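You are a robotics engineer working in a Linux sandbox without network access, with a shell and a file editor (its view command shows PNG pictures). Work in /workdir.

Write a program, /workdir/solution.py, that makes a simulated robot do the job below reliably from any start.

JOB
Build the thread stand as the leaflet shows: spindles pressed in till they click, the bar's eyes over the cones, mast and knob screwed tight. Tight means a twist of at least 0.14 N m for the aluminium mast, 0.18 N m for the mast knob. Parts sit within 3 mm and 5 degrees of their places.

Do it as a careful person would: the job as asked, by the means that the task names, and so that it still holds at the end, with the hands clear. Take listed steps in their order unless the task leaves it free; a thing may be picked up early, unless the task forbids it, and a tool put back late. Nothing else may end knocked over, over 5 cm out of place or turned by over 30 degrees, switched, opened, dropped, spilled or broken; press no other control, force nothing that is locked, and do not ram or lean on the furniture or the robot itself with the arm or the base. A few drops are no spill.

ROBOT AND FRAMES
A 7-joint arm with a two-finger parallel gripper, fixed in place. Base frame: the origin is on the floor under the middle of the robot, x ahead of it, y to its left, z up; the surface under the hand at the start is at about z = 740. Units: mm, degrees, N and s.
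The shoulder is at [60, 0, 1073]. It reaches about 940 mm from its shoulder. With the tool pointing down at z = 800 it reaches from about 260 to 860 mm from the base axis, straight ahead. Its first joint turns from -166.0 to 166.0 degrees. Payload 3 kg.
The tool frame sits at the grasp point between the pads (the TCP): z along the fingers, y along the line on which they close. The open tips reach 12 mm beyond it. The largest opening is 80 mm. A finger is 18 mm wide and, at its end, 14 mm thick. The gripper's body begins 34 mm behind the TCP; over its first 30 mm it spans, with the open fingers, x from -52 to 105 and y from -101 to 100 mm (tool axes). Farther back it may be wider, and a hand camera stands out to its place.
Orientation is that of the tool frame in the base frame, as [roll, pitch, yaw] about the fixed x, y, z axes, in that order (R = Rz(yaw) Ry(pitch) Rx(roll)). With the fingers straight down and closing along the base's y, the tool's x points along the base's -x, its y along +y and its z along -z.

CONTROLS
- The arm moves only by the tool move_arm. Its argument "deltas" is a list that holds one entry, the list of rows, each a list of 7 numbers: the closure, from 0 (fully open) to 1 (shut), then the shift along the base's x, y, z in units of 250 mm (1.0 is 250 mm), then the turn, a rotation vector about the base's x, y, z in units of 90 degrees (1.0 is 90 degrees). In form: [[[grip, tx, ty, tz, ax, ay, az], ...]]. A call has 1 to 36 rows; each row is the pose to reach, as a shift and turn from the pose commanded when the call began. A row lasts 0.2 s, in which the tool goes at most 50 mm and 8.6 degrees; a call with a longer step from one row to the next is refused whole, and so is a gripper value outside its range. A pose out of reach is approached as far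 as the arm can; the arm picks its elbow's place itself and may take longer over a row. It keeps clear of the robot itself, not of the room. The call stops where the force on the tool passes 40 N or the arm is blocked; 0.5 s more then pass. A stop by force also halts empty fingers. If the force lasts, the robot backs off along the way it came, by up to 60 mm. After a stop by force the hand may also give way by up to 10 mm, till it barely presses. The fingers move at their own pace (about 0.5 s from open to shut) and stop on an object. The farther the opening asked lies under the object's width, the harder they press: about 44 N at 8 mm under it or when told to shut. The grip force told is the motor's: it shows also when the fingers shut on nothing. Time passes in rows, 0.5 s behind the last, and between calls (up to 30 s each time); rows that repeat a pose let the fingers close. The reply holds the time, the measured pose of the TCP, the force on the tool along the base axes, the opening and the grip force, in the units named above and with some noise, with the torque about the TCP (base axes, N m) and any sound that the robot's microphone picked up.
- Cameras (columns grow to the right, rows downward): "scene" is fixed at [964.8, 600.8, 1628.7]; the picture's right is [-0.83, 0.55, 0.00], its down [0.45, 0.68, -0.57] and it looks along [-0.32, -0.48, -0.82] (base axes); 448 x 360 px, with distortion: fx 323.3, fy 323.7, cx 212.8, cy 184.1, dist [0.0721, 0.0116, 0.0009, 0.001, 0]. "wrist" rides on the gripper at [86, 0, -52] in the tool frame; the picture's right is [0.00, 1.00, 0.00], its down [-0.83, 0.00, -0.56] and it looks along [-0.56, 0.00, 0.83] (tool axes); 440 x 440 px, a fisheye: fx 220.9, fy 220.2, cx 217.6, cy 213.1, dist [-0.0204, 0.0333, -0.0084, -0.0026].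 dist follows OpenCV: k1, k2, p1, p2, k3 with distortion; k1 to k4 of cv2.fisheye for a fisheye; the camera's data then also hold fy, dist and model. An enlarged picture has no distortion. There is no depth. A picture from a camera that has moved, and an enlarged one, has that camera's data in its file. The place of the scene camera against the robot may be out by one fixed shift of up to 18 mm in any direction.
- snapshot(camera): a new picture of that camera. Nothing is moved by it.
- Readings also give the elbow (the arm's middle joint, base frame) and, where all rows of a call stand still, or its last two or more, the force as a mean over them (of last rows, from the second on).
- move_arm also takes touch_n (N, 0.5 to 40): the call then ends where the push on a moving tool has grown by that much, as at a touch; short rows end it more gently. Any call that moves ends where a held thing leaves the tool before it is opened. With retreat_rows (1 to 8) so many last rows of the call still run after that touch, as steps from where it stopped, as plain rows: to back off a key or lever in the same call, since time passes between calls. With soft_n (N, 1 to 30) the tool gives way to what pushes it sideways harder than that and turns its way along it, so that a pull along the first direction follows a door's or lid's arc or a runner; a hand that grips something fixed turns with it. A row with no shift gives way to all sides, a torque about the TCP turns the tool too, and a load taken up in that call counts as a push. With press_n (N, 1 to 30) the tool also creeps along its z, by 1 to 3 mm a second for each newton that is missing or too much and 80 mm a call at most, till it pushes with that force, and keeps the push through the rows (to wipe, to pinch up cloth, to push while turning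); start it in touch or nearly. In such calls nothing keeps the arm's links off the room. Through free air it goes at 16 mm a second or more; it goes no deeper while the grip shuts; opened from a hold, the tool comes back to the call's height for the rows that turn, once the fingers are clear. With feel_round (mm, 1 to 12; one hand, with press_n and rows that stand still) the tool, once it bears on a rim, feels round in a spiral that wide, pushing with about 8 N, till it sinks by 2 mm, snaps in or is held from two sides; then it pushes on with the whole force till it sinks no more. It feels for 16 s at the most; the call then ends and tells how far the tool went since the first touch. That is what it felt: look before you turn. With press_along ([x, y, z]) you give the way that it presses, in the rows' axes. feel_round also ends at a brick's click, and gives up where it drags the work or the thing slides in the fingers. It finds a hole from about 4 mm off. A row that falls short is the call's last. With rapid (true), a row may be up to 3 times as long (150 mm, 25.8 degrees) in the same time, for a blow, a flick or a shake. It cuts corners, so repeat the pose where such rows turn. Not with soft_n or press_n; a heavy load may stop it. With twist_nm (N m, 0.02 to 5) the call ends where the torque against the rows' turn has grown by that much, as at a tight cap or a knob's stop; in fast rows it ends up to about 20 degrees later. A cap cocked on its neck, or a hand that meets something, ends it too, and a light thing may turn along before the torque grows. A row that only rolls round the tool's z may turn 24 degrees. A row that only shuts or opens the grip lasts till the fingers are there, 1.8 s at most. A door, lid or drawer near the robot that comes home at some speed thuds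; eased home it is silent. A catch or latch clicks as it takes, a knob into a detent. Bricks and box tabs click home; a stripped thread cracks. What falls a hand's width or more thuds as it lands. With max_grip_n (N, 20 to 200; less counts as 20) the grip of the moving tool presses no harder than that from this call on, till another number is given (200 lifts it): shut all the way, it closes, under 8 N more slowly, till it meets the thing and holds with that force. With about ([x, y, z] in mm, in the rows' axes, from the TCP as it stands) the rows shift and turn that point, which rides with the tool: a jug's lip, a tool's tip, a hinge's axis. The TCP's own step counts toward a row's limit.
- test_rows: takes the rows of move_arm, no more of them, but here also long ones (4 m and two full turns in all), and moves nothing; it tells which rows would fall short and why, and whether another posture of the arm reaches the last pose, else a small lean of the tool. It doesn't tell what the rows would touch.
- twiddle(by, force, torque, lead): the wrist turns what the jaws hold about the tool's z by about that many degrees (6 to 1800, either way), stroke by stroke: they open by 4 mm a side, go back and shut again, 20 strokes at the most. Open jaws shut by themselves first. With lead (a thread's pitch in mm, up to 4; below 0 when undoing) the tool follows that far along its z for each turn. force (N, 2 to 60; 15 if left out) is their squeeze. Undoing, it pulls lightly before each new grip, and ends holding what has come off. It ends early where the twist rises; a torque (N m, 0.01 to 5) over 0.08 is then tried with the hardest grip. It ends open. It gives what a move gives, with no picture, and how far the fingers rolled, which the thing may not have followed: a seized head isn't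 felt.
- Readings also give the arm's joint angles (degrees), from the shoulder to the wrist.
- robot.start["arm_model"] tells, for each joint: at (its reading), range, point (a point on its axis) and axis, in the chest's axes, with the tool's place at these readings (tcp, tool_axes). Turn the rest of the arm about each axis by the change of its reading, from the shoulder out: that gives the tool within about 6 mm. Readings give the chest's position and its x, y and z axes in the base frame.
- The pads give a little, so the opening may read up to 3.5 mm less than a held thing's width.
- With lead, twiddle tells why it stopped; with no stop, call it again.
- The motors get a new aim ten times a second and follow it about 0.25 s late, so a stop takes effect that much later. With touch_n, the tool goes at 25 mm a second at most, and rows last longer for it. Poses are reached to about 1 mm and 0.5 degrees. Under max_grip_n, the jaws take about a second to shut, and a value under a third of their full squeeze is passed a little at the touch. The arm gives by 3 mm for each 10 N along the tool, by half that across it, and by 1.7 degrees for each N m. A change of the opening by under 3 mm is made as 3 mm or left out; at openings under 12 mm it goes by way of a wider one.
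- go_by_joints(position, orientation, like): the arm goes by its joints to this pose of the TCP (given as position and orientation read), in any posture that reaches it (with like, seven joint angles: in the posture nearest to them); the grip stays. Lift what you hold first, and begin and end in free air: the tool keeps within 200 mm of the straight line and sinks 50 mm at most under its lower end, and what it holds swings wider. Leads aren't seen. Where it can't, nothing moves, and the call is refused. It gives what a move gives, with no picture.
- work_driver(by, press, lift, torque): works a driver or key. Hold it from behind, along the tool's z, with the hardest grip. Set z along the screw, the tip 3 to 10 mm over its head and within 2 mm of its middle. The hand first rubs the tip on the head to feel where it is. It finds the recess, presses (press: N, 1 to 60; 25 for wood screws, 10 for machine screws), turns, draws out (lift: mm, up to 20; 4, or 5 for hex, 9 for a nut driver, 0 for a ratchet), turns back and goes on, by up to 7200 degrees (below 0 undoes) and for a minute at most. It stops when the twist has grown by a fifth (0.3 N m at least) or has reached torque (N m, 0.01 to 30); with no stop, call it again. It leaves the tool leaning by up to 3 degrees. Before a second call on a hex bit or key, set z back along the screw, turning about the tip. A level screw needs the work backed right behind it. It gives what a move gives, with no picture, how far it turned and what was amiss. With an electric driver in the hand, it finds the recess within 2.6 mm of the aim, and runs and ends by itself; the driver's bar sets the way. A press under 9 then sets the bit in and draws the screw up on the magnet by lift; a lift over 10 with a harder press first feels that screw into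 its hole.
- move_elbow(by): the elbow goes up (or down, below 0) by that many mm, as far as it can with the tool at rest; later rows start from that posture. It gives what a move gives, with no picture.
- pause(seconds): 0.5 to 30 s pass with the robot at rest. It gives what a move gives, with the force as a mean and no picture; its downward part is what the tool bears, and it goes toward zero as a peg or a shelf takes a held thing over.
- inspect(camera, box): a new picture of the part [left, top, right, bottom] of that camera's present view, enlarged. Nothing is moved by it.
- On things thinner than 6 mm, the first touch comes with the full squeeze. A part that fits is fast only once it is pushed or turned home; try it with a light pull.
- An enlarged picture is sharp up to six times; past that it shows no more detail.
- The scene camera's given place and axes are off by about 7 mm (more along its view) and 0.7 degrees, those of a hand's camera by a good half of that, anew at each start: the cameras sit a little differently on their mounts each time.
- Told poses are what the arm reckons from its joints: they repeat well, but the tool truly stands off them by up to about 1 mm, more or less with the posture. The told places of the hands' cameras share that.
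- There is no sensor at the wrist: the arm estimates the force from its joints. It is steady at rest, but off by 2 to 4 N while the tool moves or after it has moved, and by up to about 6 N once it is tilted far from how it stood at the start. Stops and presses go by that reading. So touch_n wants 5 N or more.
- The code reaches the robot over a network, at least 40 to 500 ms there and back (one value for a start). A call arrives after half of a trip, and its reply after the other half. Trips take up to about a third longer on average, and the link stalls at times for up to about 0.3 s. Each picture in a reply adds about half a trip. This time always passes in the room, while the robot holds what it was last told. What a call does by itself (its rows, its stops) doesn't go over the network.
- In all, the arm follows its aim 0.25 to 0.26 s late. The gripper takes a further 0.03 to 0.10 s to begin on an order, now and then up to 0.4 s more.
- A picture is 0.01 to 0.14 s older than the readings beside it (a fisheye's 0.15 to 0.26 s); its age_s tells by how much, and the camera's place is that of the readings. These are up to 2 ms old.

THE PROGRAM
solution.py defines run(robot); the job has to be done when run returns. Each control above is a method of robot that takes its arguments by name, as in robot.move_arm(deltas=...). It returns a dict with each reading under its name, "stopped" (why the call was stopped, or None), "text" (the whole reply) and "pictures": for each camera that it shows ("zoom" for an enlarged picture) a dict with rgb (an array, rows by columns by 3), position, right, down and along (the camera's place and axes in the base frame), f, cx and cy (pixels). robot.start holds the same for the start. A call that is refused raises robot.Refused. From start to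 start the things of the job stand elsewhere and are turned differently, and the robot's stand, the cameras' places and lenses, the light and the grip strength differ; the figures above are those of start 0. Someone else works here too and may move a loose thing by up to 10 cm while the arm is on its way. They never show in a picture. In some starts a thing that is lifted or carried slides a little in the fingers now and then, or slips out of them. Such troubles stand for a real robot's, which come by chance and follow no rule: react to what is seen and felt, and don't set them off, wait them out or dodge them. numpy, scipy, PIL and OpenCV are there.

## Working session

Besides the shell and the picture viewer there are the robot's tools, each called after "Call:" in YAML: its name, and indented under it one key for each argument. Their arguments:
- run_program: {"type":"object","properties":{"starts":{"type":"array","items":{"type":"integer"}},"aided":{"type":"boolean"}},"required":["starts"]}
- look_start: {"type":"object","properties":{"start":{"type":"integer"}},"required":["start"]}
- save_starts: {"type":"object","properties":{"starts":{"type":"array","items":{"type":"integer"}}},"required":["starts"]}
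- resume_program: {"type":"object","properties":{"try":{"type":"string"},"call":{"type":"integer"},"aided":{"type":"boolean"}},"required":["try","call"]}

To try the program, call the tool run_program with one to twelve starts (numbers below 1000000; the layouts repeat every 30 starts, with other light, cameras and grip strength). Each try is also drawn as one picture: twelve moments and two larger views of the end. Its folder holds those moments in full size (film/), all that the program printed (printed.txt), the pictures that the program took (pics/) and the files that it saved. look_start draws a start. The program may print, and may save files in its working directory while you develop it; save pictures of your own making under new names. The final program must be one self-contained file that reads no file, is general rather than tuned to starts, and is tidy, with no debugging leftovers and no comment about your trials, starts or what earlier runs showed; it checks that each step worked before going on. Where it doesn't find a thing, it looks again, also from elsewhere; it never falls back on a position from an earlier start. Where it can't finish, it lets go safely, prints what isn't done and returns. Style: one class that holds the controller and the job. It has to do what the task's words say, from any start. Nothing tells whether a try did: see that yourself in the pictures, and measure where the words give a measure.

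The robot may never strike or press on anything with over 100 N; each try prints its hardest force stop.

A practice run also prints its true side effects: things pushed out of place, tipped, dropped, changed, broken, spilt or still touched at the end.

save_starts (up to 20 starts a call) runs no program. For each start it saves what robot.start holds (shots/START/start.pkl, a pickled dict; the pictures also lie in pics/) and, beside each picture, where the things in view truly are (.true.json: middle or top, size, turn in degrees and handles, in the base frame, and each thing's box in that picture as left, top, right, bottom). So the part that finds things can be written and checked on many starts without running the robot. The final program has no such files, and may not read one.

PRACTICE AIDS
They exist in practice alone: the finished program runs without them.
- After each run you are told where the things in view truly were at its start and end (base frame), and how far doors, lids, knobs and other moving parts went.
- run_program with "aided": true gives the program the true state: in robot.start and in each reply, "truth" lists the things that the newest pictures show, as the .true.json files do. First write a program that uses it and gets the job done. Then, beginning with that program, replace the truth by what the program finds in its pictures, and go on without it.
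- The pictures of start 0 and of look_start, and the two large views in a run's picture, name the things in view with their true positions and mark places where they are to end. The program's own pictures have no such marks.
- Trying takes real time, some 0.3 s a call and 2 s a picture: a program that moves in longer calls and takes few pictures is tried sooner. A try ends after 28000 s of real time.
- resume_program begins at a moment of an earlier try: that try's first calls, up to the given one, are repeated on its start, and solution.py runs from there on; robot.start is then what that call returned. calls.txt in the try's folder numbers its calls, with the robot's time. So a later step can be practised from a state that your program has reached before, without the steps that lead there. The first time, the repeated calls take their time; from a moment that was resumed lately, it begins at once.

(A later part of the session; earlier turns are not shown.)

```bash
cd /workdir && cat src/a_head.py src/b_motion.py
```

```text
"""Builds the thread stand in the leaflet's order: spindles, mast, holders, cones, bar, knob.

Lengths are in mm, angles in degrees, poses are 4 x 4 matrices in the base frame. A thing's own
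frame has its origin in the middle of its underside and z pointing to its top.
"""
import functools
import itertools
from collections import namedtuple

import cv2
import numpy as np
from scipy.sparse.csgraph import dijkstra
from scipy.spatial.transform import Rotation

UP = np.array([0.0, 0.0, 1.0])
TABLE = 740.0
BOARD = 8.0

# The foot: its x runs from the red marks to the blue ones.
SOCKET_X, SOCKET_TOP = 58.0, 30.0
# Where parts are kept on their board, the rack. The other board is the tray.
ON_RACK = {'first spindle': (-70, 45, 8), 'second spindle': (-10, 45, 8), 'mast': (62, 45, 8), 'bar': (-25, -45, 16)}
# The rack's empty mast socket holds the knob on its rim, high enough for turning it over.
CRADLE = (62, 45, 26)

# Bodies for the collision checks: rounds are (x, y, z0, z1, r0, r1), boxes (x0, x1, y0, y1, z0, z1).
ROUNDS = {
    'spindle': [(0, 0, 0, 105, 6, 6)],
    'mast': [(0, 0, 0, 20, 9, 9), (0, 0, 20, 148, 6, 6), (0, 0, 148, 174, 12, 12), (0, 0, 174, 192, 3, 3)],
    'holder': [(0, 0, 0, 3, 28, 28), (0, 0, 3, 32, 17.3, 15)],
    'cone': [(0, 0, 0, 6, 21, 21), (0, 0, 6, 99, 27, 18.7), (0, 0, 99, 105, 11.5, 11.5)],
    'knob': [(0, 0, 0, 16, 15, 15)],
    'foot': [(-58, 0, 16, 30, 13, 13), (58, 0, 16, 30, 13, 13), (0, 0, 16, 22, 12, 12), (0, 0, 22, 35, 4, 4)],
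    'rack': [(-70, 45, 8, 23, 13, 13), (-10, 45, 8, 23, 13, 13), (62, 45, 8, 28, 15.5, 15.5)],
}
BOXES = {
    'foot': [(-100, 100, -47.5, 47.5, 0, 16)],
    'bar': [(-70, 70, -10, 10, 0, 8)],
    'tray': [(-100, 100, -85, 85, 0, 8)],
    'rack': [(-100, 100, -85, 85, 0, 8), (-68, -60, -63, -27, 8, 16), (10, 18, -63, -27, 8, 16)],
}
# The leaflet is a wedge: its printed face rises from y = 0 and leans back along +y.
LEAFLET_HALF, LEAFLET_LEAN, LEAFLET_TOP, LEAFLET_DEPTH = 210.0, 153.0, 265.0, 193.0

# The hand in the tool frame, and one finger from its pad's face outward.
HAND_BOXES = [(-20, 20, -101, 101, -55, -34), (-23, 23, -101, 101, -80, -55), (-26, 26, -101, 103, -112, -80),
              (-13, 13, 44, 103, -128, -112), (-38, 38, -88, -20, -148, -111), (-52, -30, -17, 17, -84, -47),
              (76, 108, -12, 12, -84, -51), (26, 52, -5, 5, -100, -80), (52, 78, -5, 5, -89, -69)]
HAND_ROUNDS = [(0, 0, -160, -111, 45, 45), (0, 0, -111, -94, 32, 32)]
FINGER_BOXES = [(-9, 9, 0, 14, -7, 12), (-10, 10, 8, 21, -17, -7), (-11, 11, 11, 27, -34, -17)]
# About how far the hand moves for a degree of each joint.
JOINT_LEVERS = np.array([16.0, 16, 10, 10, 5, 5, 5])
CAMERA_AT = np.array([86.0, 0.0, -52.0])
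CAMERA_ALONG = np.array([-0.5629, 0.0, 0.8265])

# Colours as ranges of log(red / green), log(blue / green) and log(brightness / the picture's median).
COLOURS = {
    'red': (0.45, 9, -0.5, 0.4, -9, 9), 'blue': (-9, 0.1, 0.3, 9, -9, 9), 'yellow': (-0.1, 0.33, -9, -0.55, -9, 9),
    'orange': (0.37, 1.1, -9, -0.55, -9, 9), 'wood': (-0.02, 0.45, -1.0, -0.08, -0.6, 9),
    'white': (-0.06, 0.17, -0.2, 0.12, -0.05, 9), 'iron': (-0.03, 0.4, -0.3, 0.25, -9, 0.1),
    'metal': (-0.2, 0.3, -0.5, 0.2, -9, 9), 'mat': (-0.4, -0.02, -0.35, 0.1, -9, 9),
}
# What shows of a turned part: rings (z, r), flanks (z0, r0, z1, r1) and belts of colour (z, r, colour).
TURNED = {
    'spindle': ([(105, 5), (104, 6), (1, 6)], [(2, 6, 103, 6)], [(z, 6, 'wood') for z in (25, 50, 75, 100)]),
    'mast': ([(191.3, 2), (174, 12), (151, 12), (18, 9), (0, 9)],
             [(1, 9, 17, 9), (22, 6, 146, 6), (151, 12, 173, 12), (176, 3, 189, 3)],
             [(60, 6, 'metal'), (120, 6, 'metal'), (160, 12, 'metal')]),
    'holder': ([(31.1, 6.5), (32, 13.5), (3, 28), (0.5, 28), (0, 6.5)], [(4, 17.3, 30, 15)],
               [(32, 11, 'white'), (3, 23, 'white'), (0, 20, 'white'), (18, 16, 'white')]),
    'cone': ([(105, 11.5), (105, 10), (98.5, 17.5), (96, 18.7), (7.7, 26.9), (0, 20.8)],
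             [(9, 26.9, 95, 18.8), (100, 11.8, 105, 11.5)],
             [(15, 26.4, None), (40, 24, None), (65, 22, None), (90, 19.6, None)]),
    'knob': ([(16, 12.1), (12, 14.7), (0, 14.7), (0, 3)], [(1, 14.9, 11, 14.9)],
             [(16, 8, 'orange'), (6, 15, 'orange'), (0, 10, 'orange')]),
}
# How a thing may rest, as (tilt of its z, height of its middle), and the slack of its pose about that.
RESTS = {
    'spindle': [(0, 52.5), (90, 6)], 'mast': [(0, 96), (89, 11)], 'holder': [(0, 16), (115, 19), (180, 16)],
    'cone': [(0, 52.5), (95, 22.5), (180, 52.5)], 'knob': [(0, 8), (90, 15), (180, 8)], 'bar': [(0, 4), (90, 10)],
    'foot': [(0, 17.5)], 'tray': [(0, 4)], 'leaflet': [(0, LEAFLET_TOP / 2)],
}
FOUND, SEEN_IN_HAND = 0.27, 0.12
FLAT_SLACK = np.array([5.0, 5, 0, 0, 0, 3])
FREE_SLACK = np.array([4.0, 4, 4, 8, 8, 8])
HELD_SLACK = np.array([0.15, 0.4, 0.5, 0.1, 0.4, 0.1])
FLANK_WEIGHT = np.array([1, 0.15])
SLIDES = np.arange(-7.5, 26, 0.75)
SWINGS = 7 * np.sinh(np.arange(-70, 71) * 0.04)

# The steps in the leaflet's order, each with the place of its part on the foot.
SEATS = {
    'first spindle': (-SOCKET_X, 0, 16), 'second spindle': (SOCKET_X, 0, 16), 'mast': (0, 0, 22),
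    'first holder': (-SOCKET_X, 0, 30), 'second holder': (SOCKET_X, 0, 30),
    'red cone': (-SOCKET_X, 0, 33), 'blue cone': (SOCKET_X, 0, 33), 'bar': (0, 0, 197), 'knob': (0, 0, 205),
}
# How a part is handled: the points (x, z) to take it at; then, as heights over its seat, where it enters,
# where it is surely in and where the hand stops; last, the play of the fit.
Handling = namedtuple('Handling', 'points entry inside low play')
HANDLING = {
    'spindle': Handling([(0, 85), (0, 78), (0, 55), (8, 64), (10.5, 64)], 14, 7, 1.3, 1.8),
    'mast': Handling([(0, 168), (0, 160), (0, 120), (4, 120), (6, 120), (4, 160)], 13, 8.5, 5, 1.4),
    'holder': Handling([(0, 28), (0, 32), (0, 22), (0, 12)], 91, 75, 37, 1.8),
    'cone': Handling([(0, 86), (0, 77), (0, 62), (0, 46), (0, 30), (0, 17)], 88, 15, 0, 3.5),
    'bar': Handling([(0, 13.5), (0, 15), (24, 13.5), (-24, 13.5), (48, 14), (-48, 14)], 17, 9, 0, 1.1),
    'knob': Handling([(0, 15), (0, 17.5), (0, 10), (0, 1), (0, -2)], 9, 7.9, 6.5, 1.1),
}
# A part's pose in the tool frame when it was gripped, and the way down in that frame.
Pick = namedtuple('Pick', 'in_hand down')
GRIP_TILTS = (0, 12, 24, 36, 48, 60, 75, 90, 115, 135, 155)
BAR_ROLLS = (0, 8, -8, 15, -15)
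# The twist that counts as tight (N m), and the thread's pitch.
THREADS = {'mast': (0.14, 1.25), 'knob': (0.18, 1.0)}
HOVER = 25.0


def unit(v):
    v = np.asarray(v, float)
    return v / (np.linalg.norm(v, axis=-1, keepdims=True) + 1e-12)


def turn(vector):
    """Rotation matrices for rotation vectors in degrees."""
    vector = np.asarray(vector, float)
    return Rotation.from_rotvec(vector.reshape(-1, 3), degrees=True).as_matrix().reshape(vector.shape + (3,))


def turn_vector(matrix):
    return Rotation.from_matrix(matrix.reshape(-1, 3, 3)).as_rotvec(degrees=True).reshape(matrix.shape[:-1])


def pose(place=(0, 0, 0), axes=np.eye(3)):
    place, axes = np.asarray(place, float), np.asarray(axes, float)
    out = np.zeros(np.broadcast_shapes(place.shape[:-1], axes.shape[:-2]) + (4, 4))
    out[..., :3, :3], out[..., :3, 3], out[..., 3, 3] = axes, place, 1.0
    return out


def shifted(poses, by):
    return pose(poses[..., :3, 3] + by, poses[..., :3, :3])


def on_table(where):
    return shifted(where, (TABLE - where[2, 3]) * UP)


def apply(poses, points):
    return np.asarray(points, float) @ np.swapaxes(poses[..., :3, :3], -1, -2) + poses[..., None, :3, 3]


def yawed(yaw):
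    return turn(np.multiply.outer(yaw, UP))


def tool_axes(yaw, tilt=0.0):
    """The tool pointing down with its x at this yaw, then tilted so that the camera's side rises."""
    return yawed(yaw) @ turn(np.multiply.outer(tilt, [0.0, -1.0, 0.0])) @ np.diag([1.0, -1.0, -1.0])


def swing(start, end):
    """The shortest rotation vector that takes one direction to another."""
    across = np.cross(start, end)
    angle = np.degrees(np.arctan2(np.linalg.norm(across, axis=-1), np.sum(start * end, axis=-1)))
    return unit(across) * angle[..., None]


def angle_between(a, b):
    return np.degrees(np.arccos(np.clip(np.sum(unit(a) * unit(b), axis=-1), -1, 1)))


def between(a, b, part):
    """Poses that lie these parts of the way from a to b."""
    part = np.asarray(part, float)[..., None]
    return pose(a[:3, 3] + part * (b - a)[:3, 3], turn(part * turn_vector(b[:3, :3] @ a[:3, :3].T)) @ a[:3, :3])


def near(a, b, distance, angle):
    return (np.linalg.norm(a[:3, 3] - b[:3, 3]) < distance
            and np.linalg.norm(turn_vector(a[:3, :3] @ b[:3, :3].T)) < angle)


def skin(boxes=(), rounds=(), gap=8.0):
    """Points on the surface of these bodies."""
    def spread(a, b):
        return np.linspace(a, b, max(2, int(np.ceil(abs(b - a) / gap)) + 1))
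    points = []
    for box in boxes:
        grid = np.array(list(itertools.product(*(spread(*box[i:i + 2]) for i in (0, 2, 4)))))
        points.append(grid[(np.isclose(grid, box[0::2]) | np.isclose(grid, box[1::2])).any(axis=1)])
    for x, y, z0, z1, r0, r1 in rounds:
        around = np.linspace(0, 2 * np.pi, max(8, int(2 * np.pi * r0 / gap)), endpoint=False)
        for z in spread(z0, z1):
            r = np.interp(z, (z0, z1), (r0, r1))
            points.append(np.c_[x + r * np.cos(around), y + r * np.sin(around), np.full(len(around), z)])
    return np.vstack(points)


def grouped(points, splits=6):
    """The points halved again and again into groups of near ones."""
    groups = np.resize(points, (1, -(-len(points) // 2 ** splits) * 2 ** splits, 3))
    for _ in range(splits):
        widest = np.ptp(groups, axis=1).argmax(axis=1)
        order = np.argsort(groups[np.arange(len(groups)), :, widest], axis=1)
        groups = np.take_along_axis(groups, order[..., None], axis=1).reshape(2 * len(groups), -1, 3)
    return groups


def distance_to(kind, points):
    """Signed distance from points in a thing's own frame to its body."""
    def outside(*gaps):
        return np.sqrt(sum(np.maximum(g, 0) ** 2 for g in gaps)) + np.minimum(np.maximum.reduce(gaps), 0)
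    x, y, z = np.moveaxis(points, -1, 0)
    if kind == 'leaflet':
        face = (z * LEAFLET_LEAN - y * LEAFLET_TOP) / np.hypot(LEAFLET_LEAN, LEAFLET_TOP)
        return outside(np.abs(x) - LEAFLET_HALF, np.maximum.reduce([face, z - LEAFLET_TOP, y - LEAFLET_DEPTH])) - 4
    gaps = [outside(np.maximum(x0 - x, x - x1), np.maximum(y0 - y, y - y1), np.maximum(z0 - z, z - z1))
            for x0, x1, y0, y1, z0, z1 in BOXES.get(kind, ())]
    gaps += [outside(np.hypot(x - cx, y - cy) - np.interp(z, (z0, z1), (r0, r1)), np.maximum(z0 - z, z - z1))
             for cx, cy, z0, z1, r0, r1 in ROUNDS.get(kind, ())]
    return np.minimum.reduce(gaps)


def ring(x, y, z, radius, count=16):
    around = np.linspace(0, 2 * np.pi, count, endpoint=False)
    cos, sin, zero = np.cos(around), np.sin(around), np.zeros(count)
    return np.c_[x + radius * cos, y + radius * sin, z + zero, -sin, cos, zero]


def stroke(start, end, gap=6.0):
    """Points and directions along a straight edge."""
    way = np.subtract(end, start)
    count = max(2, int(np.linalg.norm(way) / gap))
    return np.c_[start + np.outer((np.arange(count) + 0.5) / count, way), np.tile(unit(way), (count, 1))]


def oblong(x, y, z, half_x, half_y, gap=6.0, corner=0.0):
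    edges = [stroke((x - half_x + corner, y + s * half_y, z), (x + half_x - corner, y + s * half_y, z), gap) for s in (-1, 1)]
    edges += [stroke((x + s * half_x, y - half_y + corner, z), (x + s * half_x, y + half_y - corner, z), gap) for s in (-1, 1)]
    return np.vstack(edges)


def flat_look(kind):
    """The edges (points and directions) and the colour spots of a thing that is not turned."""
    def spots(xs, ys, z, colour):
        return [((x, y, z), colour) for x in xs for y in ys]
    if kind == 'foot':
        edges = [oblong(x, y, 16, 14, 4, 3.0) for x in (-SOCKET_X, SOCKET_X) for y in (-36, 36)]
        edges += [oblong(0, 0, 13, 100, 47.5, 9.0, 27)]
        edges += [ring(x, 0, SOCKET_TOP, r, 12) for x in (-SOCKET_X, SOCKET_X) for r in (13, 6.5)]
        colours = spots((-66, -50), (-36, 36), 16, 'red') + spots((50, 66), (-36, 36), 16, 'blue')
        colours += spots((-85, -28, 28, 85), (-18, 18), 16, 'iron')
    elif kind == 'bar':
        holes = [(0, 3.5)] + [(x, r) for x in (-SOCKET_X, SOCKET_X) for r in (4, 6)]
        edges = [oblong(0, 0, z, 70, 10, 4.0) for z in (0, 8)] + [ring(x, 0, z, r, 12) for z in (0, 8) for x, r in holes]
        colours = [spot for ys, z in (((-4, 4), 0), ((-4, 4), 8), ((-10, 10), 4))
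                   for spot in spots((-45, -30, -15, 15, 30, 45), ys, z, 'yellow')]
    elif kind == 'leaflet':
        corners = [[(x, 0, 1), (x, LEAFLET_LEAN, LEAFLET_TOP)] for x in (-LEAFLET_HALF, LEAFLET_HALF)]
        edges = [stroke(*side, 10.0) for side in corners] + [stroke(*side, 10.0) for side in zip(*corners)]
        colours = [spot for part in (0.03, 0.25, 0.5, 0.75, 0.97) for spot in
                   spots((-200, -140, -60, 60, 140, 200), [part * LEAFLET_LEAN], part * LEAFLET_TOP, 'white')]
    else:
        edges = [oblong(0, 0, BOARD, 100, 85, 9.0)]
        colours = spots((-90, -35, 30, 90), (-76, -10, 20, 76), BOARD, 'wood')
    return np.vstack(edges), colours


def turned_look(kind, eye):
    """The same for a turned part, seen from an eye in the plane of its x and z."""
    rings, flanks, belts = TURNED[kind]
    edges = [ring(0, 0, z, r, int(12 + r)) for z, r in rings]
    for z0, r0, z1, r1 in flanks:
        cos = np.clip((r0 + (r1 - r0) / (z1 - z0) * (eye[2] - z0)) / eye[0], -1, 1)
        for sin in np.sqrt(1 - cos ** 2) * np.array([-1, 1]):
            edge = stroke((r0 * cos, r0 * sin, z0), (r1 * cos, r1 * sin, z1), 4.0)
            edges.append(edge * (1, 1, 1, *[sin != 0] * 3))
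    return np.vstack(edges), [(point[:3], colour) for z, r, colour in belts for point in ring(0, 0, z, r, 7)]


def bearing_of(vector):
    return np.degrees(np.arctan2(vector[..., 1], vector[..., 0]))


def kind_of(name):
    return name.split()[-1]


class Setback(Exception):
    """A step did not work as planned; it may be tried again."""


class ThreadStandBuilder:

    def __init__(self, robot):
        self.robot = robot
        self.reading = robot.start
        self.aim = self.tool
        self.heard = ''
        model = robot.start['arm_model']
        chest = pose(robot.start['chest position'], np.array(robot.start['chest axes']).T)
        self.joint_zero = np.array(model['at'], float)
        self.joint_range = np.array(model['range'], float)
        self.joint_points = apply(chest, model['point'])
        self.joint_axes = unit(np.array(model['axis']) @ chest[:3, :3].T)
        self.tool_zero = chest @ pose(model['tcp'], Rotation.from_matrix(np.array(model['tool_axes']).T).as_matrix())
        self.hand_skin = skin(HAND_BOXES, HAND_ROUNDS)
        self.finger_skin = skin(FINGER_BOXES, gap=6.0)
< truncated lines 308-356 >
...e tool's poses and the joints' points and axes, for rows of joint angles."""
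        angles = np.radians(joints - self.joint_zero)
        axes, shift = np.tile(np.eye(3), (len(joints), 1, 1)), np.zeros((len(joints), 3))
        points, directions = np.empty((2, len(joints), 7, 3))
        for i, (point, (x, y, z)) in enumerate(zip(self.joint_points, self.joint_axes)):
            points[:, i], directions[:, i] = axes @ point + shift, axes @ (x, y, z)
            cross, angle = np.array([[0, -z, y], [z, 0, -x], [-y, x, 0]]), angles[:, i, None, None]
            axes = axes @ (np.eye(3) + np.sin(angle) * cross + (1 - np.cos(angle)) * (cross @ cross))
            shift = points[:, i] - axes @ point
        return pose(shift, axes) @ self.tool_zero, points, directions

    def converge(self, joints, goals, rounds, elbow_up=False):
        """Takes the least joint motion toward the goals, as the arm does. Gives joints and their room."""
        for _ in range(rounds + 1):
            tools, points, directions = self.forward(joints)
            miss = np.c_[(goals[:, :3, 3] - tools[:, :3, 3]) / 1000,
                         np.radians(turn_vector(goals[:, :3, :3] @ np.swapaxes(tools[:, :3, :3], 1, 2)))]
            slopes = np.concatenate([np.cross(directions, tools[:, None, :3, 3] - points) / 1000, directions], axis=2)
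            if elbow_up:
                slopes[:, 2] = 0
            normal = np.swapaxes(slopes, 1, 2) @ slopes + 1e-4 * np.eye(6)
            step = np.degrees(slopes @ np.linalg.solve(normal, miss[..., None]))[..., 0]
            joints = joints + step / np.maximum(1, np.abs(step).max(axis=1, keepdims=True) / 30)
        if elbow_up:
            joints[:, 6] = (joints[:, 6] - self.joint_range[6].mean() + 180) % 360 + self.joint_range[6].mean() - 180
        room = np.minimum(joints - self.joint_range[:, 0], self.joint_range[:, 1] - joints).min(axis=1)
        stretched, folded = joints[:, 3] - 36, 145 - joints[:, 5]
        return joints, np.where(np.abs(miss).max(axis=1) < 0.002, np.minimum.reduce([room, stretched, folded]), -90)

    def postures(self, goals):
        """Elbow-up joint angles for tool poses, with the degrees left to the nearest limit."""
        wrists = goals[:, :3, 3] - 200 * goals[:, :3, 2] - self.joint_points[0]
        bearing = bearing_of(wrists)
        seeds = np.tile([0.0, 20, 0, 100, 0, 60, 0], (len(goals), 1))
        seeds[:, 0], seeds[:, 6] = bearing, bearing + 180 - self.split(goals)[1]
        return self.converge(self.converge(seeds, goals, 10, elbow_up=True)[0], goals, 3)

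    @staticmethod
    def split(poses):
        """A tool's orientation as the swing of its z from straight down, and the yaw before that swing."""
        lean = swing(-UP, poses[..., :3, 2])
        level = np.swapaxes(turn(lean), -1, -2) @ poses[..., :3, :3]
        return lean, bearing_of(level[..., 0])

    # ------------------------------------------------------------------ clearance

    def around(self):
        """The things that are not in the hand."""
        return {name: where for name, where in self.things.items() if name != self.held}

    def clearance(self, tools, joints=None, opening=None, load=None, things=None, cap=30.0):
        """For each tool pose, the gap from hand, load (points in the tool frame) and arm to all around."""
        finger = self.finger_skin + (0, (self.opening if opening is None else opening) / 2, 0)
        own = np.vstack([self.hand_skin, finger, finger * (1, -1, 1)] + ([] if load is None else [load]))
        groups = grouped(own)
        middles = groups.mean(axis=1)
        centres, radii = apply(tools, middles), np.linalg.norm(groups - middles[:, None], axis=2).max(axis=1)
        gaps = np.minimum(cap, (tools[:, 2, :3] @ own.T).min(axis=1) + tools[:, 2, 3] - self.floor)
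        if joints is not None:
            balls, sizes = self.arm_balls(joints)
            gaps = np.minimum(gaps, (balls[..., 2] - sizes).min(axis=1) - self.floor)
            centres, radii = np.concatenate([centres, balls], axis=1), np.r_[radii, sizes]
        for name, where in (self.around() if things is None else things).items():
            kind, back = kind_of(name), np.linalg.inv(where)
            low, high = self.bounds(kind)
            local = apply(back, centres)
            outside = np.maximum.reduce(np.moveaxis(np.maximum(low - local, local - high), -1, 0))
            rows, columns = np.nonzero(outside < radii + gaps[:, None])
            if not len(rows):
                continue
            apart, hand = distance_to(kind, local[rows, columns]) - radii[columns], columns < len(groups)
            hand &= apart < gaps[rows]
            apart[hand] = distance_to(kind, apply(back @ tools[rows[hand]], groups[columns[hand]])).min(axis=1)
            np.minimum.at(gaps, rows, apart)
        return gaps

    @staticmethod
    @functools.cache
    def bounds(kind):
        if kind == 'leaflet':
            return np.array([-LEAFLET_HALF, 0, 0]) - 8, np.array([LEAFLET_HALF, LEAFLET_DEPTH, LEAFLET_TOP]) + 8
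        boxes = list(BOXES.get(kind, ())) + [(x - r, x + r, y - r, y + r, z0, z1)
                                             for x, y, z0, z1, r, _ in ROUNDS.get(kind, ())]
        return np.min(boxes, axis=0)[0::2], np.max(boxes, axis=0)[1::2]

    def arm_balls(self, joints):
        """Balls that enclose the arm from the shoulder to the flange."""
        tools, points, directions = self.forward(joints)
        elbow, wrist, along, side = points[:, 3], points[:, 5], directions[:, 4], directions[:, 5]
        housing = [tools[:, :3, 3] - back * tools[:, :3, 2] for back in (180, 207, 235)]
        balls = [(centre, 50) for centre in housing]
        balls += [(elbow + aside * directions[:, 3], 78) for aside in (-58, 0, 58)]
        balls += [(points[:, 1] + out * directions[:, 2], 80) for out in (150, 210, 270)]
        balls += [((housing[1] + wrist) / 2, 56)]
        balls += [(wrist - back * along + aside * side, size) for back, aside, size in
                  ((0, 0, 58), (0, 70, 58), (60, 82, 46), (115, 80, 46), (170, 55, 54), (215, 15, 60), (260, 0, 60),
                   (305, 0, 60))]
        return np.stack([centre for centre, _ in balls], axis=1), np.array([size for _, size in balls], float)

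    @staticmethod
    def skin_of(name):
        return skin(BOXES.get(kind_of(name), ()), ROUNDS.get(kind_of(name), ()))

    def width_in(self, name, in_hand, margin=0.0):
        """How wide a part is between the pads, or within a margin about them."""
        x, y, z = apply(in_hand, skin(BOXES.get(kind_of(name), ()), ROUNDS.get(kind_of(name), ()), gap=3.0)).T
        return 2 * np.abs(y[(np.abs(x) < 9 + margin) & (np.abs(z - 3) < 9 + margin)]).max(initial=0)

    def opening_for(self, name, in_hand):
        return min(80.0, self.width_in(name, in_hand, 2.0) + 13)

    def load_points(self):
        """The held thing's surface in the tool frame."""
        return apply(self.in_hand, self.skin_of(self.held)) if self.held else None

    # ------------------------------------------------------------------ moving

    def line(self, start, end, spin=0, step=40.0, turn_step=7.5):
        """Poses from start (left out) to end; spin adds whole turns of yaw to the shorter way round."""
        (lean0, yaw0), (lean1, yaw1) = self.split(start), self.split(end)
        yaw = (yaw1 - yaw0 + 180) % 360 - 180 + 360 * spin
        shift = end[:3, 3] - start[:3, 3]
        count = max(np.linalg.norm(shift) / step, (abs(yaw) + np.linalg.norm(lean1 - lean0)) / turn_step, 1)
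        part = np.linspace(0, 1, int(np.ceil(count)) + 1)[1:]
        return pose(start[:3, 3] + part[:, None] * shift,
                    turn(lean0 + part[:, None] * (lean1 - lean0)) @ tool_axes(yaw0 + part * yaw))

    def run_rows(self, poses, **options):
        """Drives the tool through these poses, easing into the last. Gives the reason if it was stopped.

        Rows count from the pose last commanded, which is kept in self.aim and checked against the readings.
        """
        if not options:
            before = poses[-2] if len(poses) > 1 else self.aim
            poses = np.concatenate([poses[:-1], between(before, poses[-1], [0.6, 0.85, 0.95, 0.985, 1.0])])
        poses = np.concatenate([poses, poses[-1:]])
        for chunk in np.array_split(poses, 1 + len(poses) // 20):
            rows = np.c_[np.full(len(chunk), self.closure), (chunk - self.aim)[:, :3, 3] / 250,
                         turn_vector(chunk[:, :3, :3] @ self.aim[:3, :3].T) / 90]
            stopped = self.call('move_arm', deltas=[rows.tolist()], **options)['stopped']
            if stopped:
                return stopped
            self.aim = chunk[-1]
        if np.linalg.norm(self.reading['force']) < 4.5:
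            self.aim = between(self.aim, self.tool, 0.25 if near(self.aim, self.tool, 1.8, 0.8) else 0.9)
        return None

    def slide(self, goal, step=15.0, **options):
        """A straight move that may end at a touch. Gives the reason if it was stopped."""
        return self.run_rows(self.line(self.aim, goal, step=step, turn_step=5.0), **options)

    def set_opening(self, width, **options):
        self.closure = float(np.clip(1 - width / 80, 0, 1))
        return self.call('move_arm', deltas=[[[self.closure] + [0.0] * 6] * 2], **options)

    def routes(self, start, goal):
        """Corner poses of plain ways from start to goal, the low and short ones first, and the leg on which to turn."""
        low = min(start[2, 3], goal[2, 3])
        yield [start, goal], 0
        for height in (low + 30, low + 70, low + 120, low + 180, 1080, 1160, 1240):
            above = [shifted(end, UP * max(0, height - end[2, 3])) for end in (start, goal)]
            yield [start, *above, goal], 1
            for push in (70, 140) if 'leaflet' in self.things else ():
                outer = [shifted(end, -push * self.things['leaflet'][:3, 1]) for end in above]
                yield [start, above[0], *outer, above[1], goal], 2
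            for pull in (70, 160):
                yield [start, *(shifted(end, -pull * unit(end[:3, 3] * (1, 1, 0))) for end in above), goal], 1

    def plain_ways(self, goal, goal_joints):
        """Rows along each of the routes, turning the way round that the last joint allows."""
        change = goal_joints - self.joints
        shortest = (self.split(goal)[1] - self.split(self.aim)[1] + 180) % 360 - 180
        spin = int(np.round((change[0] + change[2] - change[6] - shortest) / 360))
        for corners, turning_leg in self.routes(self.aim, goal):
            yield np.concatenate([self.line(a, b, spin * (i == turning_leg), 30.0 if self.held else 45.0)
                                  for i, (a, b) in enumerate(zip(corners, corners[1:]))
                                  if i == turning_leg or not np.allclose(a, b, atol=0.01)])

    def winding_ways(self, goal, goal_joints, clear):
        """Rows along the shortest ways through a net of random postures, whose links are checked as they are needed."""
        random, count = np.random.default_rng(), 600
        spread = np.exp(random.uniform(np.log(15), np.log(200), (count, 1)))
        stops = between(self.aim, goal, np.clip(random.uniform(-0.6, 1.6, count), 0, 1))
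        shifts, leans = spread * random.normal(size=(2, count, 3))
        shifts[:, 2] = np.abs(shifts[:, 2])
        stops = pose(stops[:, :3, 3] + shifts, turn(leans * (0.06, 0.06, 0.5)) @ stops[:, :3, :3])
        nodes, room = self.postures(stops)
        nodes = np.vstack([self.converge(self.joints[None], self.aim[None], 2)[0], goal_joints,
                           nodes[room > 10][clear(stops[room > 10], nodes[room > 10], 3.0)]])
        lengths = np.abs(nodes[:, None] - nodes) @ JOINT_LEVERS
        costs, legs = lengths ** 1.2 + 60, {}
        for _ in range(400):
            distances, onward = dijkstra(costs, indices=1, return_predecessors=True)
            if np.isinf(distances[0]):
                return
            links = [(0, onward[0])]
            while links[-1][1] != 1:
                links.append((links[-1][1], onward[links[-1][1]]))
            for a, b in links:
                if (a, b) not in legs:
                    joints = np.linspace(nodes[a], nodes[b], 2 + int(lengths[a, b] / 35))[1:]
                    legs[a, b] = self.forward(joints)[0]
                    if not clear(legs[a, b], joints, 1.0).all():
                        break
            else:
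                yield np.concatenate([legs[link] for link in links])
                a, b = links[random.integers(len(links))]
            costs[a, b] = costs[b, a] = np.inf

    def find_way(self, goal, winding=False):
        """Rows to the goal that keep clear of all things and of the joints' limits, or None."""
        ends, load = np.array([self.aim, goal]), self.load_points()
        (goal_joints,), (goal_room,) = self.postures(goal[None])
        if goal_room < 0:
            return None
        end_gaps = self.clearance(ends, np.array([self.joints, goal_joints]), load=load)
        least_room = min(3, self.converge(self.joints[None], ends[:1], 1)[1][0] - 1)

        def clear(poses, joints, extra):
            away = np.linalg.norm(poses[:, None, :3, 3] - ends[:, :3, 3], axis=2)
            wanted = (end_gaps - 1.5 + slope * away + np.minimum(extra, away / 10)).min(axis=1, initial=most + extra)
            return self.clearance(poses, joints, load=load) >= wanted

        def passable(rows):
            fine = np.concatenate([self.line(a, b, step=12.0, turn_step=4.0) for a, b in zip([self.aim, *rows], rows)])
            if not clear(fine, None, 0.0).all():
                return False
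            joints = [self.joints[None]]
            for row in rows:
                after, room = self.converge(joints[-1], row[None], 2)
                if room[0] < least_room:
                    return False
                joints.append(after)
            return clear(rows, np.vstack(joints[1:]), -3.0).all()
        for most, slope in ((20, 0.05), (8, 0)):
            ways = self.winding_ways(goal, goal_joints, clear) if winding else self.plain_ways(goal, goal_joints)
            for rows in filter(passable, itertools.islice(ways, 40)):
                return rows
        return None

    def lift_elbow(self, swivel=8.0):
        """Brings the elbow back to the top if it has swung aside by more than this."""
        if abs(self.joints[2]) > swivel:
            self.call('move_elbow', by=150)

    def travel(self, goal):
        """Takes the tool to a pose in free air."""
        for swivel, winding in ((30, False), (8, True), (0, True)):
            self.lift_elbow(swivel)
            rows = self.find_way(goal, winding)
            if rows is not None:
                return self.follow(rows)
        raise Setback('no clear way')

    def follow(self, rows):
        stopped = self.run_rows(rows)
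        if stopped:
            raise Setback(f'stopped on the way: {stopped}')
```

```bash
cd /workdir && tail -20 src/a_head.py && head -42 src/b_motion.py && cat src/c_camera.py src/h_job.py
```

```text
    rings, flanks, belts = TURNED[kind]
    edges = [ring(0, 0, z, r, int(12 + r)) for z, r in rings]
    for z0, r0, z1, r1 in flanks:
        cos = np.clip((r0 + (r1 - r0) / (z1 - z0) * (eye[2] - z0)) / eye[0], -1, 1)
        for sin in np.sqrt(1 - cos ** 2) * np.array([-1, 1]):
            edge = stroke((r0 * cos, r0 * sin, z0), (r1 * cos, r1 * sin, z1), 4.0)
            edges.append(edge * (1, 1, 1, *[sin != 0] * 3))
    return np.vstack(edges), [(point[:3], colour) for z, r, colour in belts for point in ring(0, 0, z, r, 7)]


def bearing_of(vector):
    return np.degrees(np.arctan2(vector[..., 1], vector[..., 0]))


def kind_of(name):
    return name.split()[-1]


class Setback(Exception):
    """A step did not work as planned; it may be tried again."""


class ThreadStandBuilder:

    def __init__(self, robot):
        self.robot = robot
        self.reading = robot.start
        self.aim = self.tool
        self.heard = ''
        model = robot.start['arm_model']
        chest = pose(robot.start['chest position'], np.array(robot.start['chest axes']).T)
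        self.joint_zero = np.array(model['at'], float)
        self.joint_range = np.array(model['range'], float)
        self.joint_points = apply(chest, model['point'])
        self.joint_axes = unit(np.array(model['axis']) @ chest[:3, :3].T)
        self.tool_zero = chest @ pose(model['tcp'], Rotation.from_matrix(np.array(model['tool_axes']).T).as_matrix())
        self.hand_skin = skin(HAND_BOXES, HAND_ROUNDS)
        self.finger_skin = skin(FINGER_BOXES, gap=6.0)
        self.closure = float(np.clip(1 - robot.start['gripper_width'] / 80, 0, 1))
        self.camera_error = np.zeros(6)
        self.floor = TABLE + LEAFLET_TOP
        self.overviews = []
        self.first_overviews = []
        self.ruled_out = []
        self.calibrated = False
        self.looks = {}
        self.things = {}
        self.held = None
        self.in_hand = None
        self.picked = None
        self.misses = 0
        self.built = []
        self.lenses = {camera: self.view_of(picture, camera == 'wrist')
                       for camera, picture in robot.start['pictures'].items()}

    # ------------------------------------------------------------------ readings

    def call(self, control, **arguments):
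        reply = getattr(self.robot, control)(**arguments)
        if 'position' in reply:
            self.reading = reply
        self.heard += ' '.join(line for line in reply['text'].splitlines() if line.startswith('heard'))

    # ------------------------------------------------------------------ pictures

    def view_of(self, picture, wrist):
        view = {key: picture[key] for key in ('f', 'cx', 'cy')}
        view.update(rgb=np.asarray(picture['rgb']), eye=np.array(picture['position'], float),
                    axes=unit([picture[key] for key in ('right', 'down', 'along')]),
                    fy=picture.get('fy', picture['f']), model=picture.get('model'), dist=picture.get('dist'),
                    tool=self.tool if wrist else None, opening=self.opening, load=self.load_points(), maps={})
        return view

    def snapshot(self, camera='wrist'):
        return self.view_of(self.call('snapshot', camera=camera)['pictures'][camera], camera == 'wrist')

    def close_up(self, place, size, camera='wrist'):
        """An enlarged picture that shows about `size` mm around a place."""
        lens = self.lenses[camera]
        if camera == 'wrist':
            moved = self.tool @ np.linalg.inv(lens['tool'])
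            lens = dict(lens, eye=apply(moved, [lens['eye']])[0], axes=lens['axes'] @ moved[:3, :3].T, tool=self.tool)
        middle, distance = self.project(lens, np.asarray(place, float))
        height, width = lens['rgb'].shape[:2]
        half = np.clip(np.arctan(size / 2 / distance) * lens['f'], 36, 140)
        middle = np.clip(middle, half, np.array([width, height]) - half)
        box = [int(round(v)) for v in (*(middle - half), *(middle + half))]
        return self.view_of(self.call('inspect', camera=camera, box=box)['pictures']['zoom'], camera == 'wrist')

    def true_camera(self, view, error=None):
        """A view's eye and axes, with the hand camera's mounting error taken out."""
        if view['tool'] is None:
            return view['eye'], view['axes']
        error, tool = self.camera_error if error is None else error, view['tool'][:3, :3]
        return view['eye'] + tool @ error[:3], view['axes'] @ turn(tool @ error[3:]).T

    def project(self, view, points, error=None):
        """Pixels of points, and their distances from the camera."""
        eye, axes = self.true_camera(view, error)
        x, y, z = np.moveaxis((points - eye) @ axes.T, -1, 0)
        off_axis, k = np.hypot(x, y) + 1e-9, view['dist']
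        if view['model'] == 'fisheye':
            angle = np.minimum(np.arctan2(off_axis, z), 1.5)
            scale = angle * np.polyval([*k[::-1], 1], angle ** 2) / off_axis
        else:
            scale = 1 / np.maximum(z, 0.2 * off_axis)
            if view['model']:
                scale = scale * np.polyval([k[4], k[1], k[0], 1], np.minimum((off_axis * scale) ** 2, 1.5))
        pixels = np.stack([view['f'] * x * scale + view['cx'], view['fy'] * y * scale + view['cy']], axis=-1)
        return pixels, np.hypot(off_axis, z)

    def hidden(self, points, eye, bodies, depth=1.0):
        """Which points lie behind one of these (kind, pose) bodies, seen from the eye(s)."""
        reach = np.linalg.norm(eye - points, axis=-1, keepdims=True)
        steps = np.minimum(np.r_[2:20:2, 20:100:4, 100:340:8], reach - 25)
        rays = points[..., None, :] + steps[..., None] * ((eye - points) / reach)[..., None, :]
        covered = np.zeros(rays.shape[:-1], bool)
        for kind, where in bodies:
            local = (rays - where[:3, 3]) @ where[:3, :3]
            low, high = self.bounds(kind)
            near = ((local > low) & (local < high)).all(axis=-1)
            if near.any():
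                covered[near] |= distance_to(kind, local[near]) < -depth
        return covered.any(axis=-1)

    def bodies(self, *but):
        return [(kind_of(name), where) for name, where in self.around().items() if name not in but]

    def go_to_view(self, place, name=None, others=(), distance=230.0, tilts=(0, 17, 34), yaw_apart=0):
        """Aims the hand camera at a place, from a side that adds to the other views."""
        grid = np.array(list(itertools.product(np.arange(0, 360, 15.0), tilts, (1.0, 1.25, 1.6))))
        axes = tool_axes(grid[:, 0], grid[:, 1])
        eyes = place - (distance * grid[:, 2:]) * (axes @ CAMERA_ALONG)
        goals = pose(eyes - axes @ CAMERA_AT, axes)
        joints, room = self.postures(goals)
        merit = -np.abs(joints - self.joints).sum(axis=1) / 100 - 4 * grid[:, 2]
        if name in SEATS:
            merit -= grid[:, 1] / 15
        for view in others:
            merit += np.minimum(angle_between(view['eye'] - place, eyes - place), 42) / 6
            merit += np.minimum(angle_between(view['tool'][:3, 0] * (1, 1, 0), axes[..., 0] * (1, 1, 0)), yaw_apart) / 10
        around = place + skin(rounds=[(0, 0, 0, 8, 14, 14)], gap=12.0)
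        good = np.flatnonzero(room > 8)
        good = good[self.clearance(goals[good], joints[good], load=self.load_points()) > 22]
        merit[good] -= 12 * self.hidden(around[None], eyes[good, None], self.bodies(name)).mean(axis=1)
        good = good[np.argsort(-merit[good])]
        for best, winding in [(best, False) for best in good[:12]] + [(best, True) for best in good[:3]]:
            rows = self.find_way(goals[best], winding)
            if rows is not None:
                return self.follow(rows)
        raise Setback('no place to look from')

    # ------------------------------------------------------------------ the job

    def off_seat(self, name):
        """How far a part is seen from its seat, in mm and degrees, or None if it is not seen there."""
        built, self.built = self.built, [other for other in self.built if other != name]
        self.things[name] = seat = self.seat(name)
        try:
            if not self.measure(name):
                return None
        finally:
            self.built = built
        miss = np.linalg.inv(seat) @ self.things[name]
        angle = angle_between(miss[:3, 2], UP)
        if name == 'bar':
            angle = max(angle, abs((bearing_of(miss[:3, 0]) + 90) % 180 - 90))
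        return np.linalg.norm(apply(miss, [self.middle(name)]) - self.middle(name)), angle

    def entered(self, name):
        """Whether a part that has to be pressed or screwed home already stands in its fit."""
        miss = np.linalg.inv(self.seat(name)) @ self.things[name]
        return (np.hypot(*miss[:2, 3]) < 6 and angle_between(miss[:3, 2], UP) < 10
                and -4 < miss[2, 3] < HANDLING[kind_of(name)].entry and (name in THREADS or 'spindle' in name))

    def mount(self, name):
        """One step of the leaflet."""
        kind = kind_of(name)
        if self.held != name:
            if self.held:
                self.put_aside()
            views = self.locate(name)
            if not self.entered(name):
                self.pick_up(name, *self.choose_grip(name, views))
        elif self.misses == 2:
            self.locate('foot')
        if self.held:
            self.lower(name, self.bring(name))
        if kind == 'spindle':
            return self.press_home(name)
        if name in THREADS:
            self.screw_tight(name)
        else:
            self.let_go(HANDLING[kind].entry - HANDLING[kind].low + HOVER)
        self.check_seat(name)
        if name == 'knob':
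            self.check_seat('bar')

    def check_seat(self, name):
        miss = self.off_seat(name)
        if miss is None or miss[0] > 2.8 or miss[1] > 3.5:
            raise Setback(f'the {name} does not sit in its place')

    def prepare(self):
        self.survey()
        self.calibrate()

    def make_ready(self, name):
        """Moves a part now if the half-built stand would leave no way to take it to its seat."""
        if self.held:
            self.put_aside()
        if name in self.things and not self.direct_grip(name, self.things[name], self.world_at(name)):
            self.choose_grip(name, self.locate(name))

    def recover(self):
        """Gets the hand free after a setback. A part that is still held stays in it."""
        if self.held and not self.holding():
            del self.things[self.held]
            self.held = None
        if not self.held and self.opening < 60:
            self.set_opening(self.opening + 10)
        if self.clearance(self.tool[None], load=self.load_points())[0] < 15 and self.floor == TABLE:
            self.slide(shifted(self.aim, 2 * HOVER * UP), step=5.0, touch_n=20)

    def attempt(self, step, *arguments, tries=6):
        """Runs a step, and again after each setback. Tells whether it worked."""
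        for _ in range(tries):
            try:
                step(*arguments)
                return True
            except (Setback, self.robot.Refused) as setback:
                print(f'Setback: {setback}.')
                self.recover()
        return False

    def finish(self):
        if self.held:
            self.put_aside()
        self.overview(bearing_of(self.centre('foot')))

    def run(self):
        if self.attempt(self.prepare):
            for name in SEATS:
                self.attempt(self.make_ready, name, tries=2)
            for name in SEATS:
                if not self.attempt(self.mount, name):
                    break
                self.built.append(name)
                self.move_built()
            self.attempt(self.finish, tries=2)
        left = [name for name in SEATS if name not in self.built]
        print('Not done: ' + ', '.join(left) + '.' if left else 'The thread stand is built.')
```

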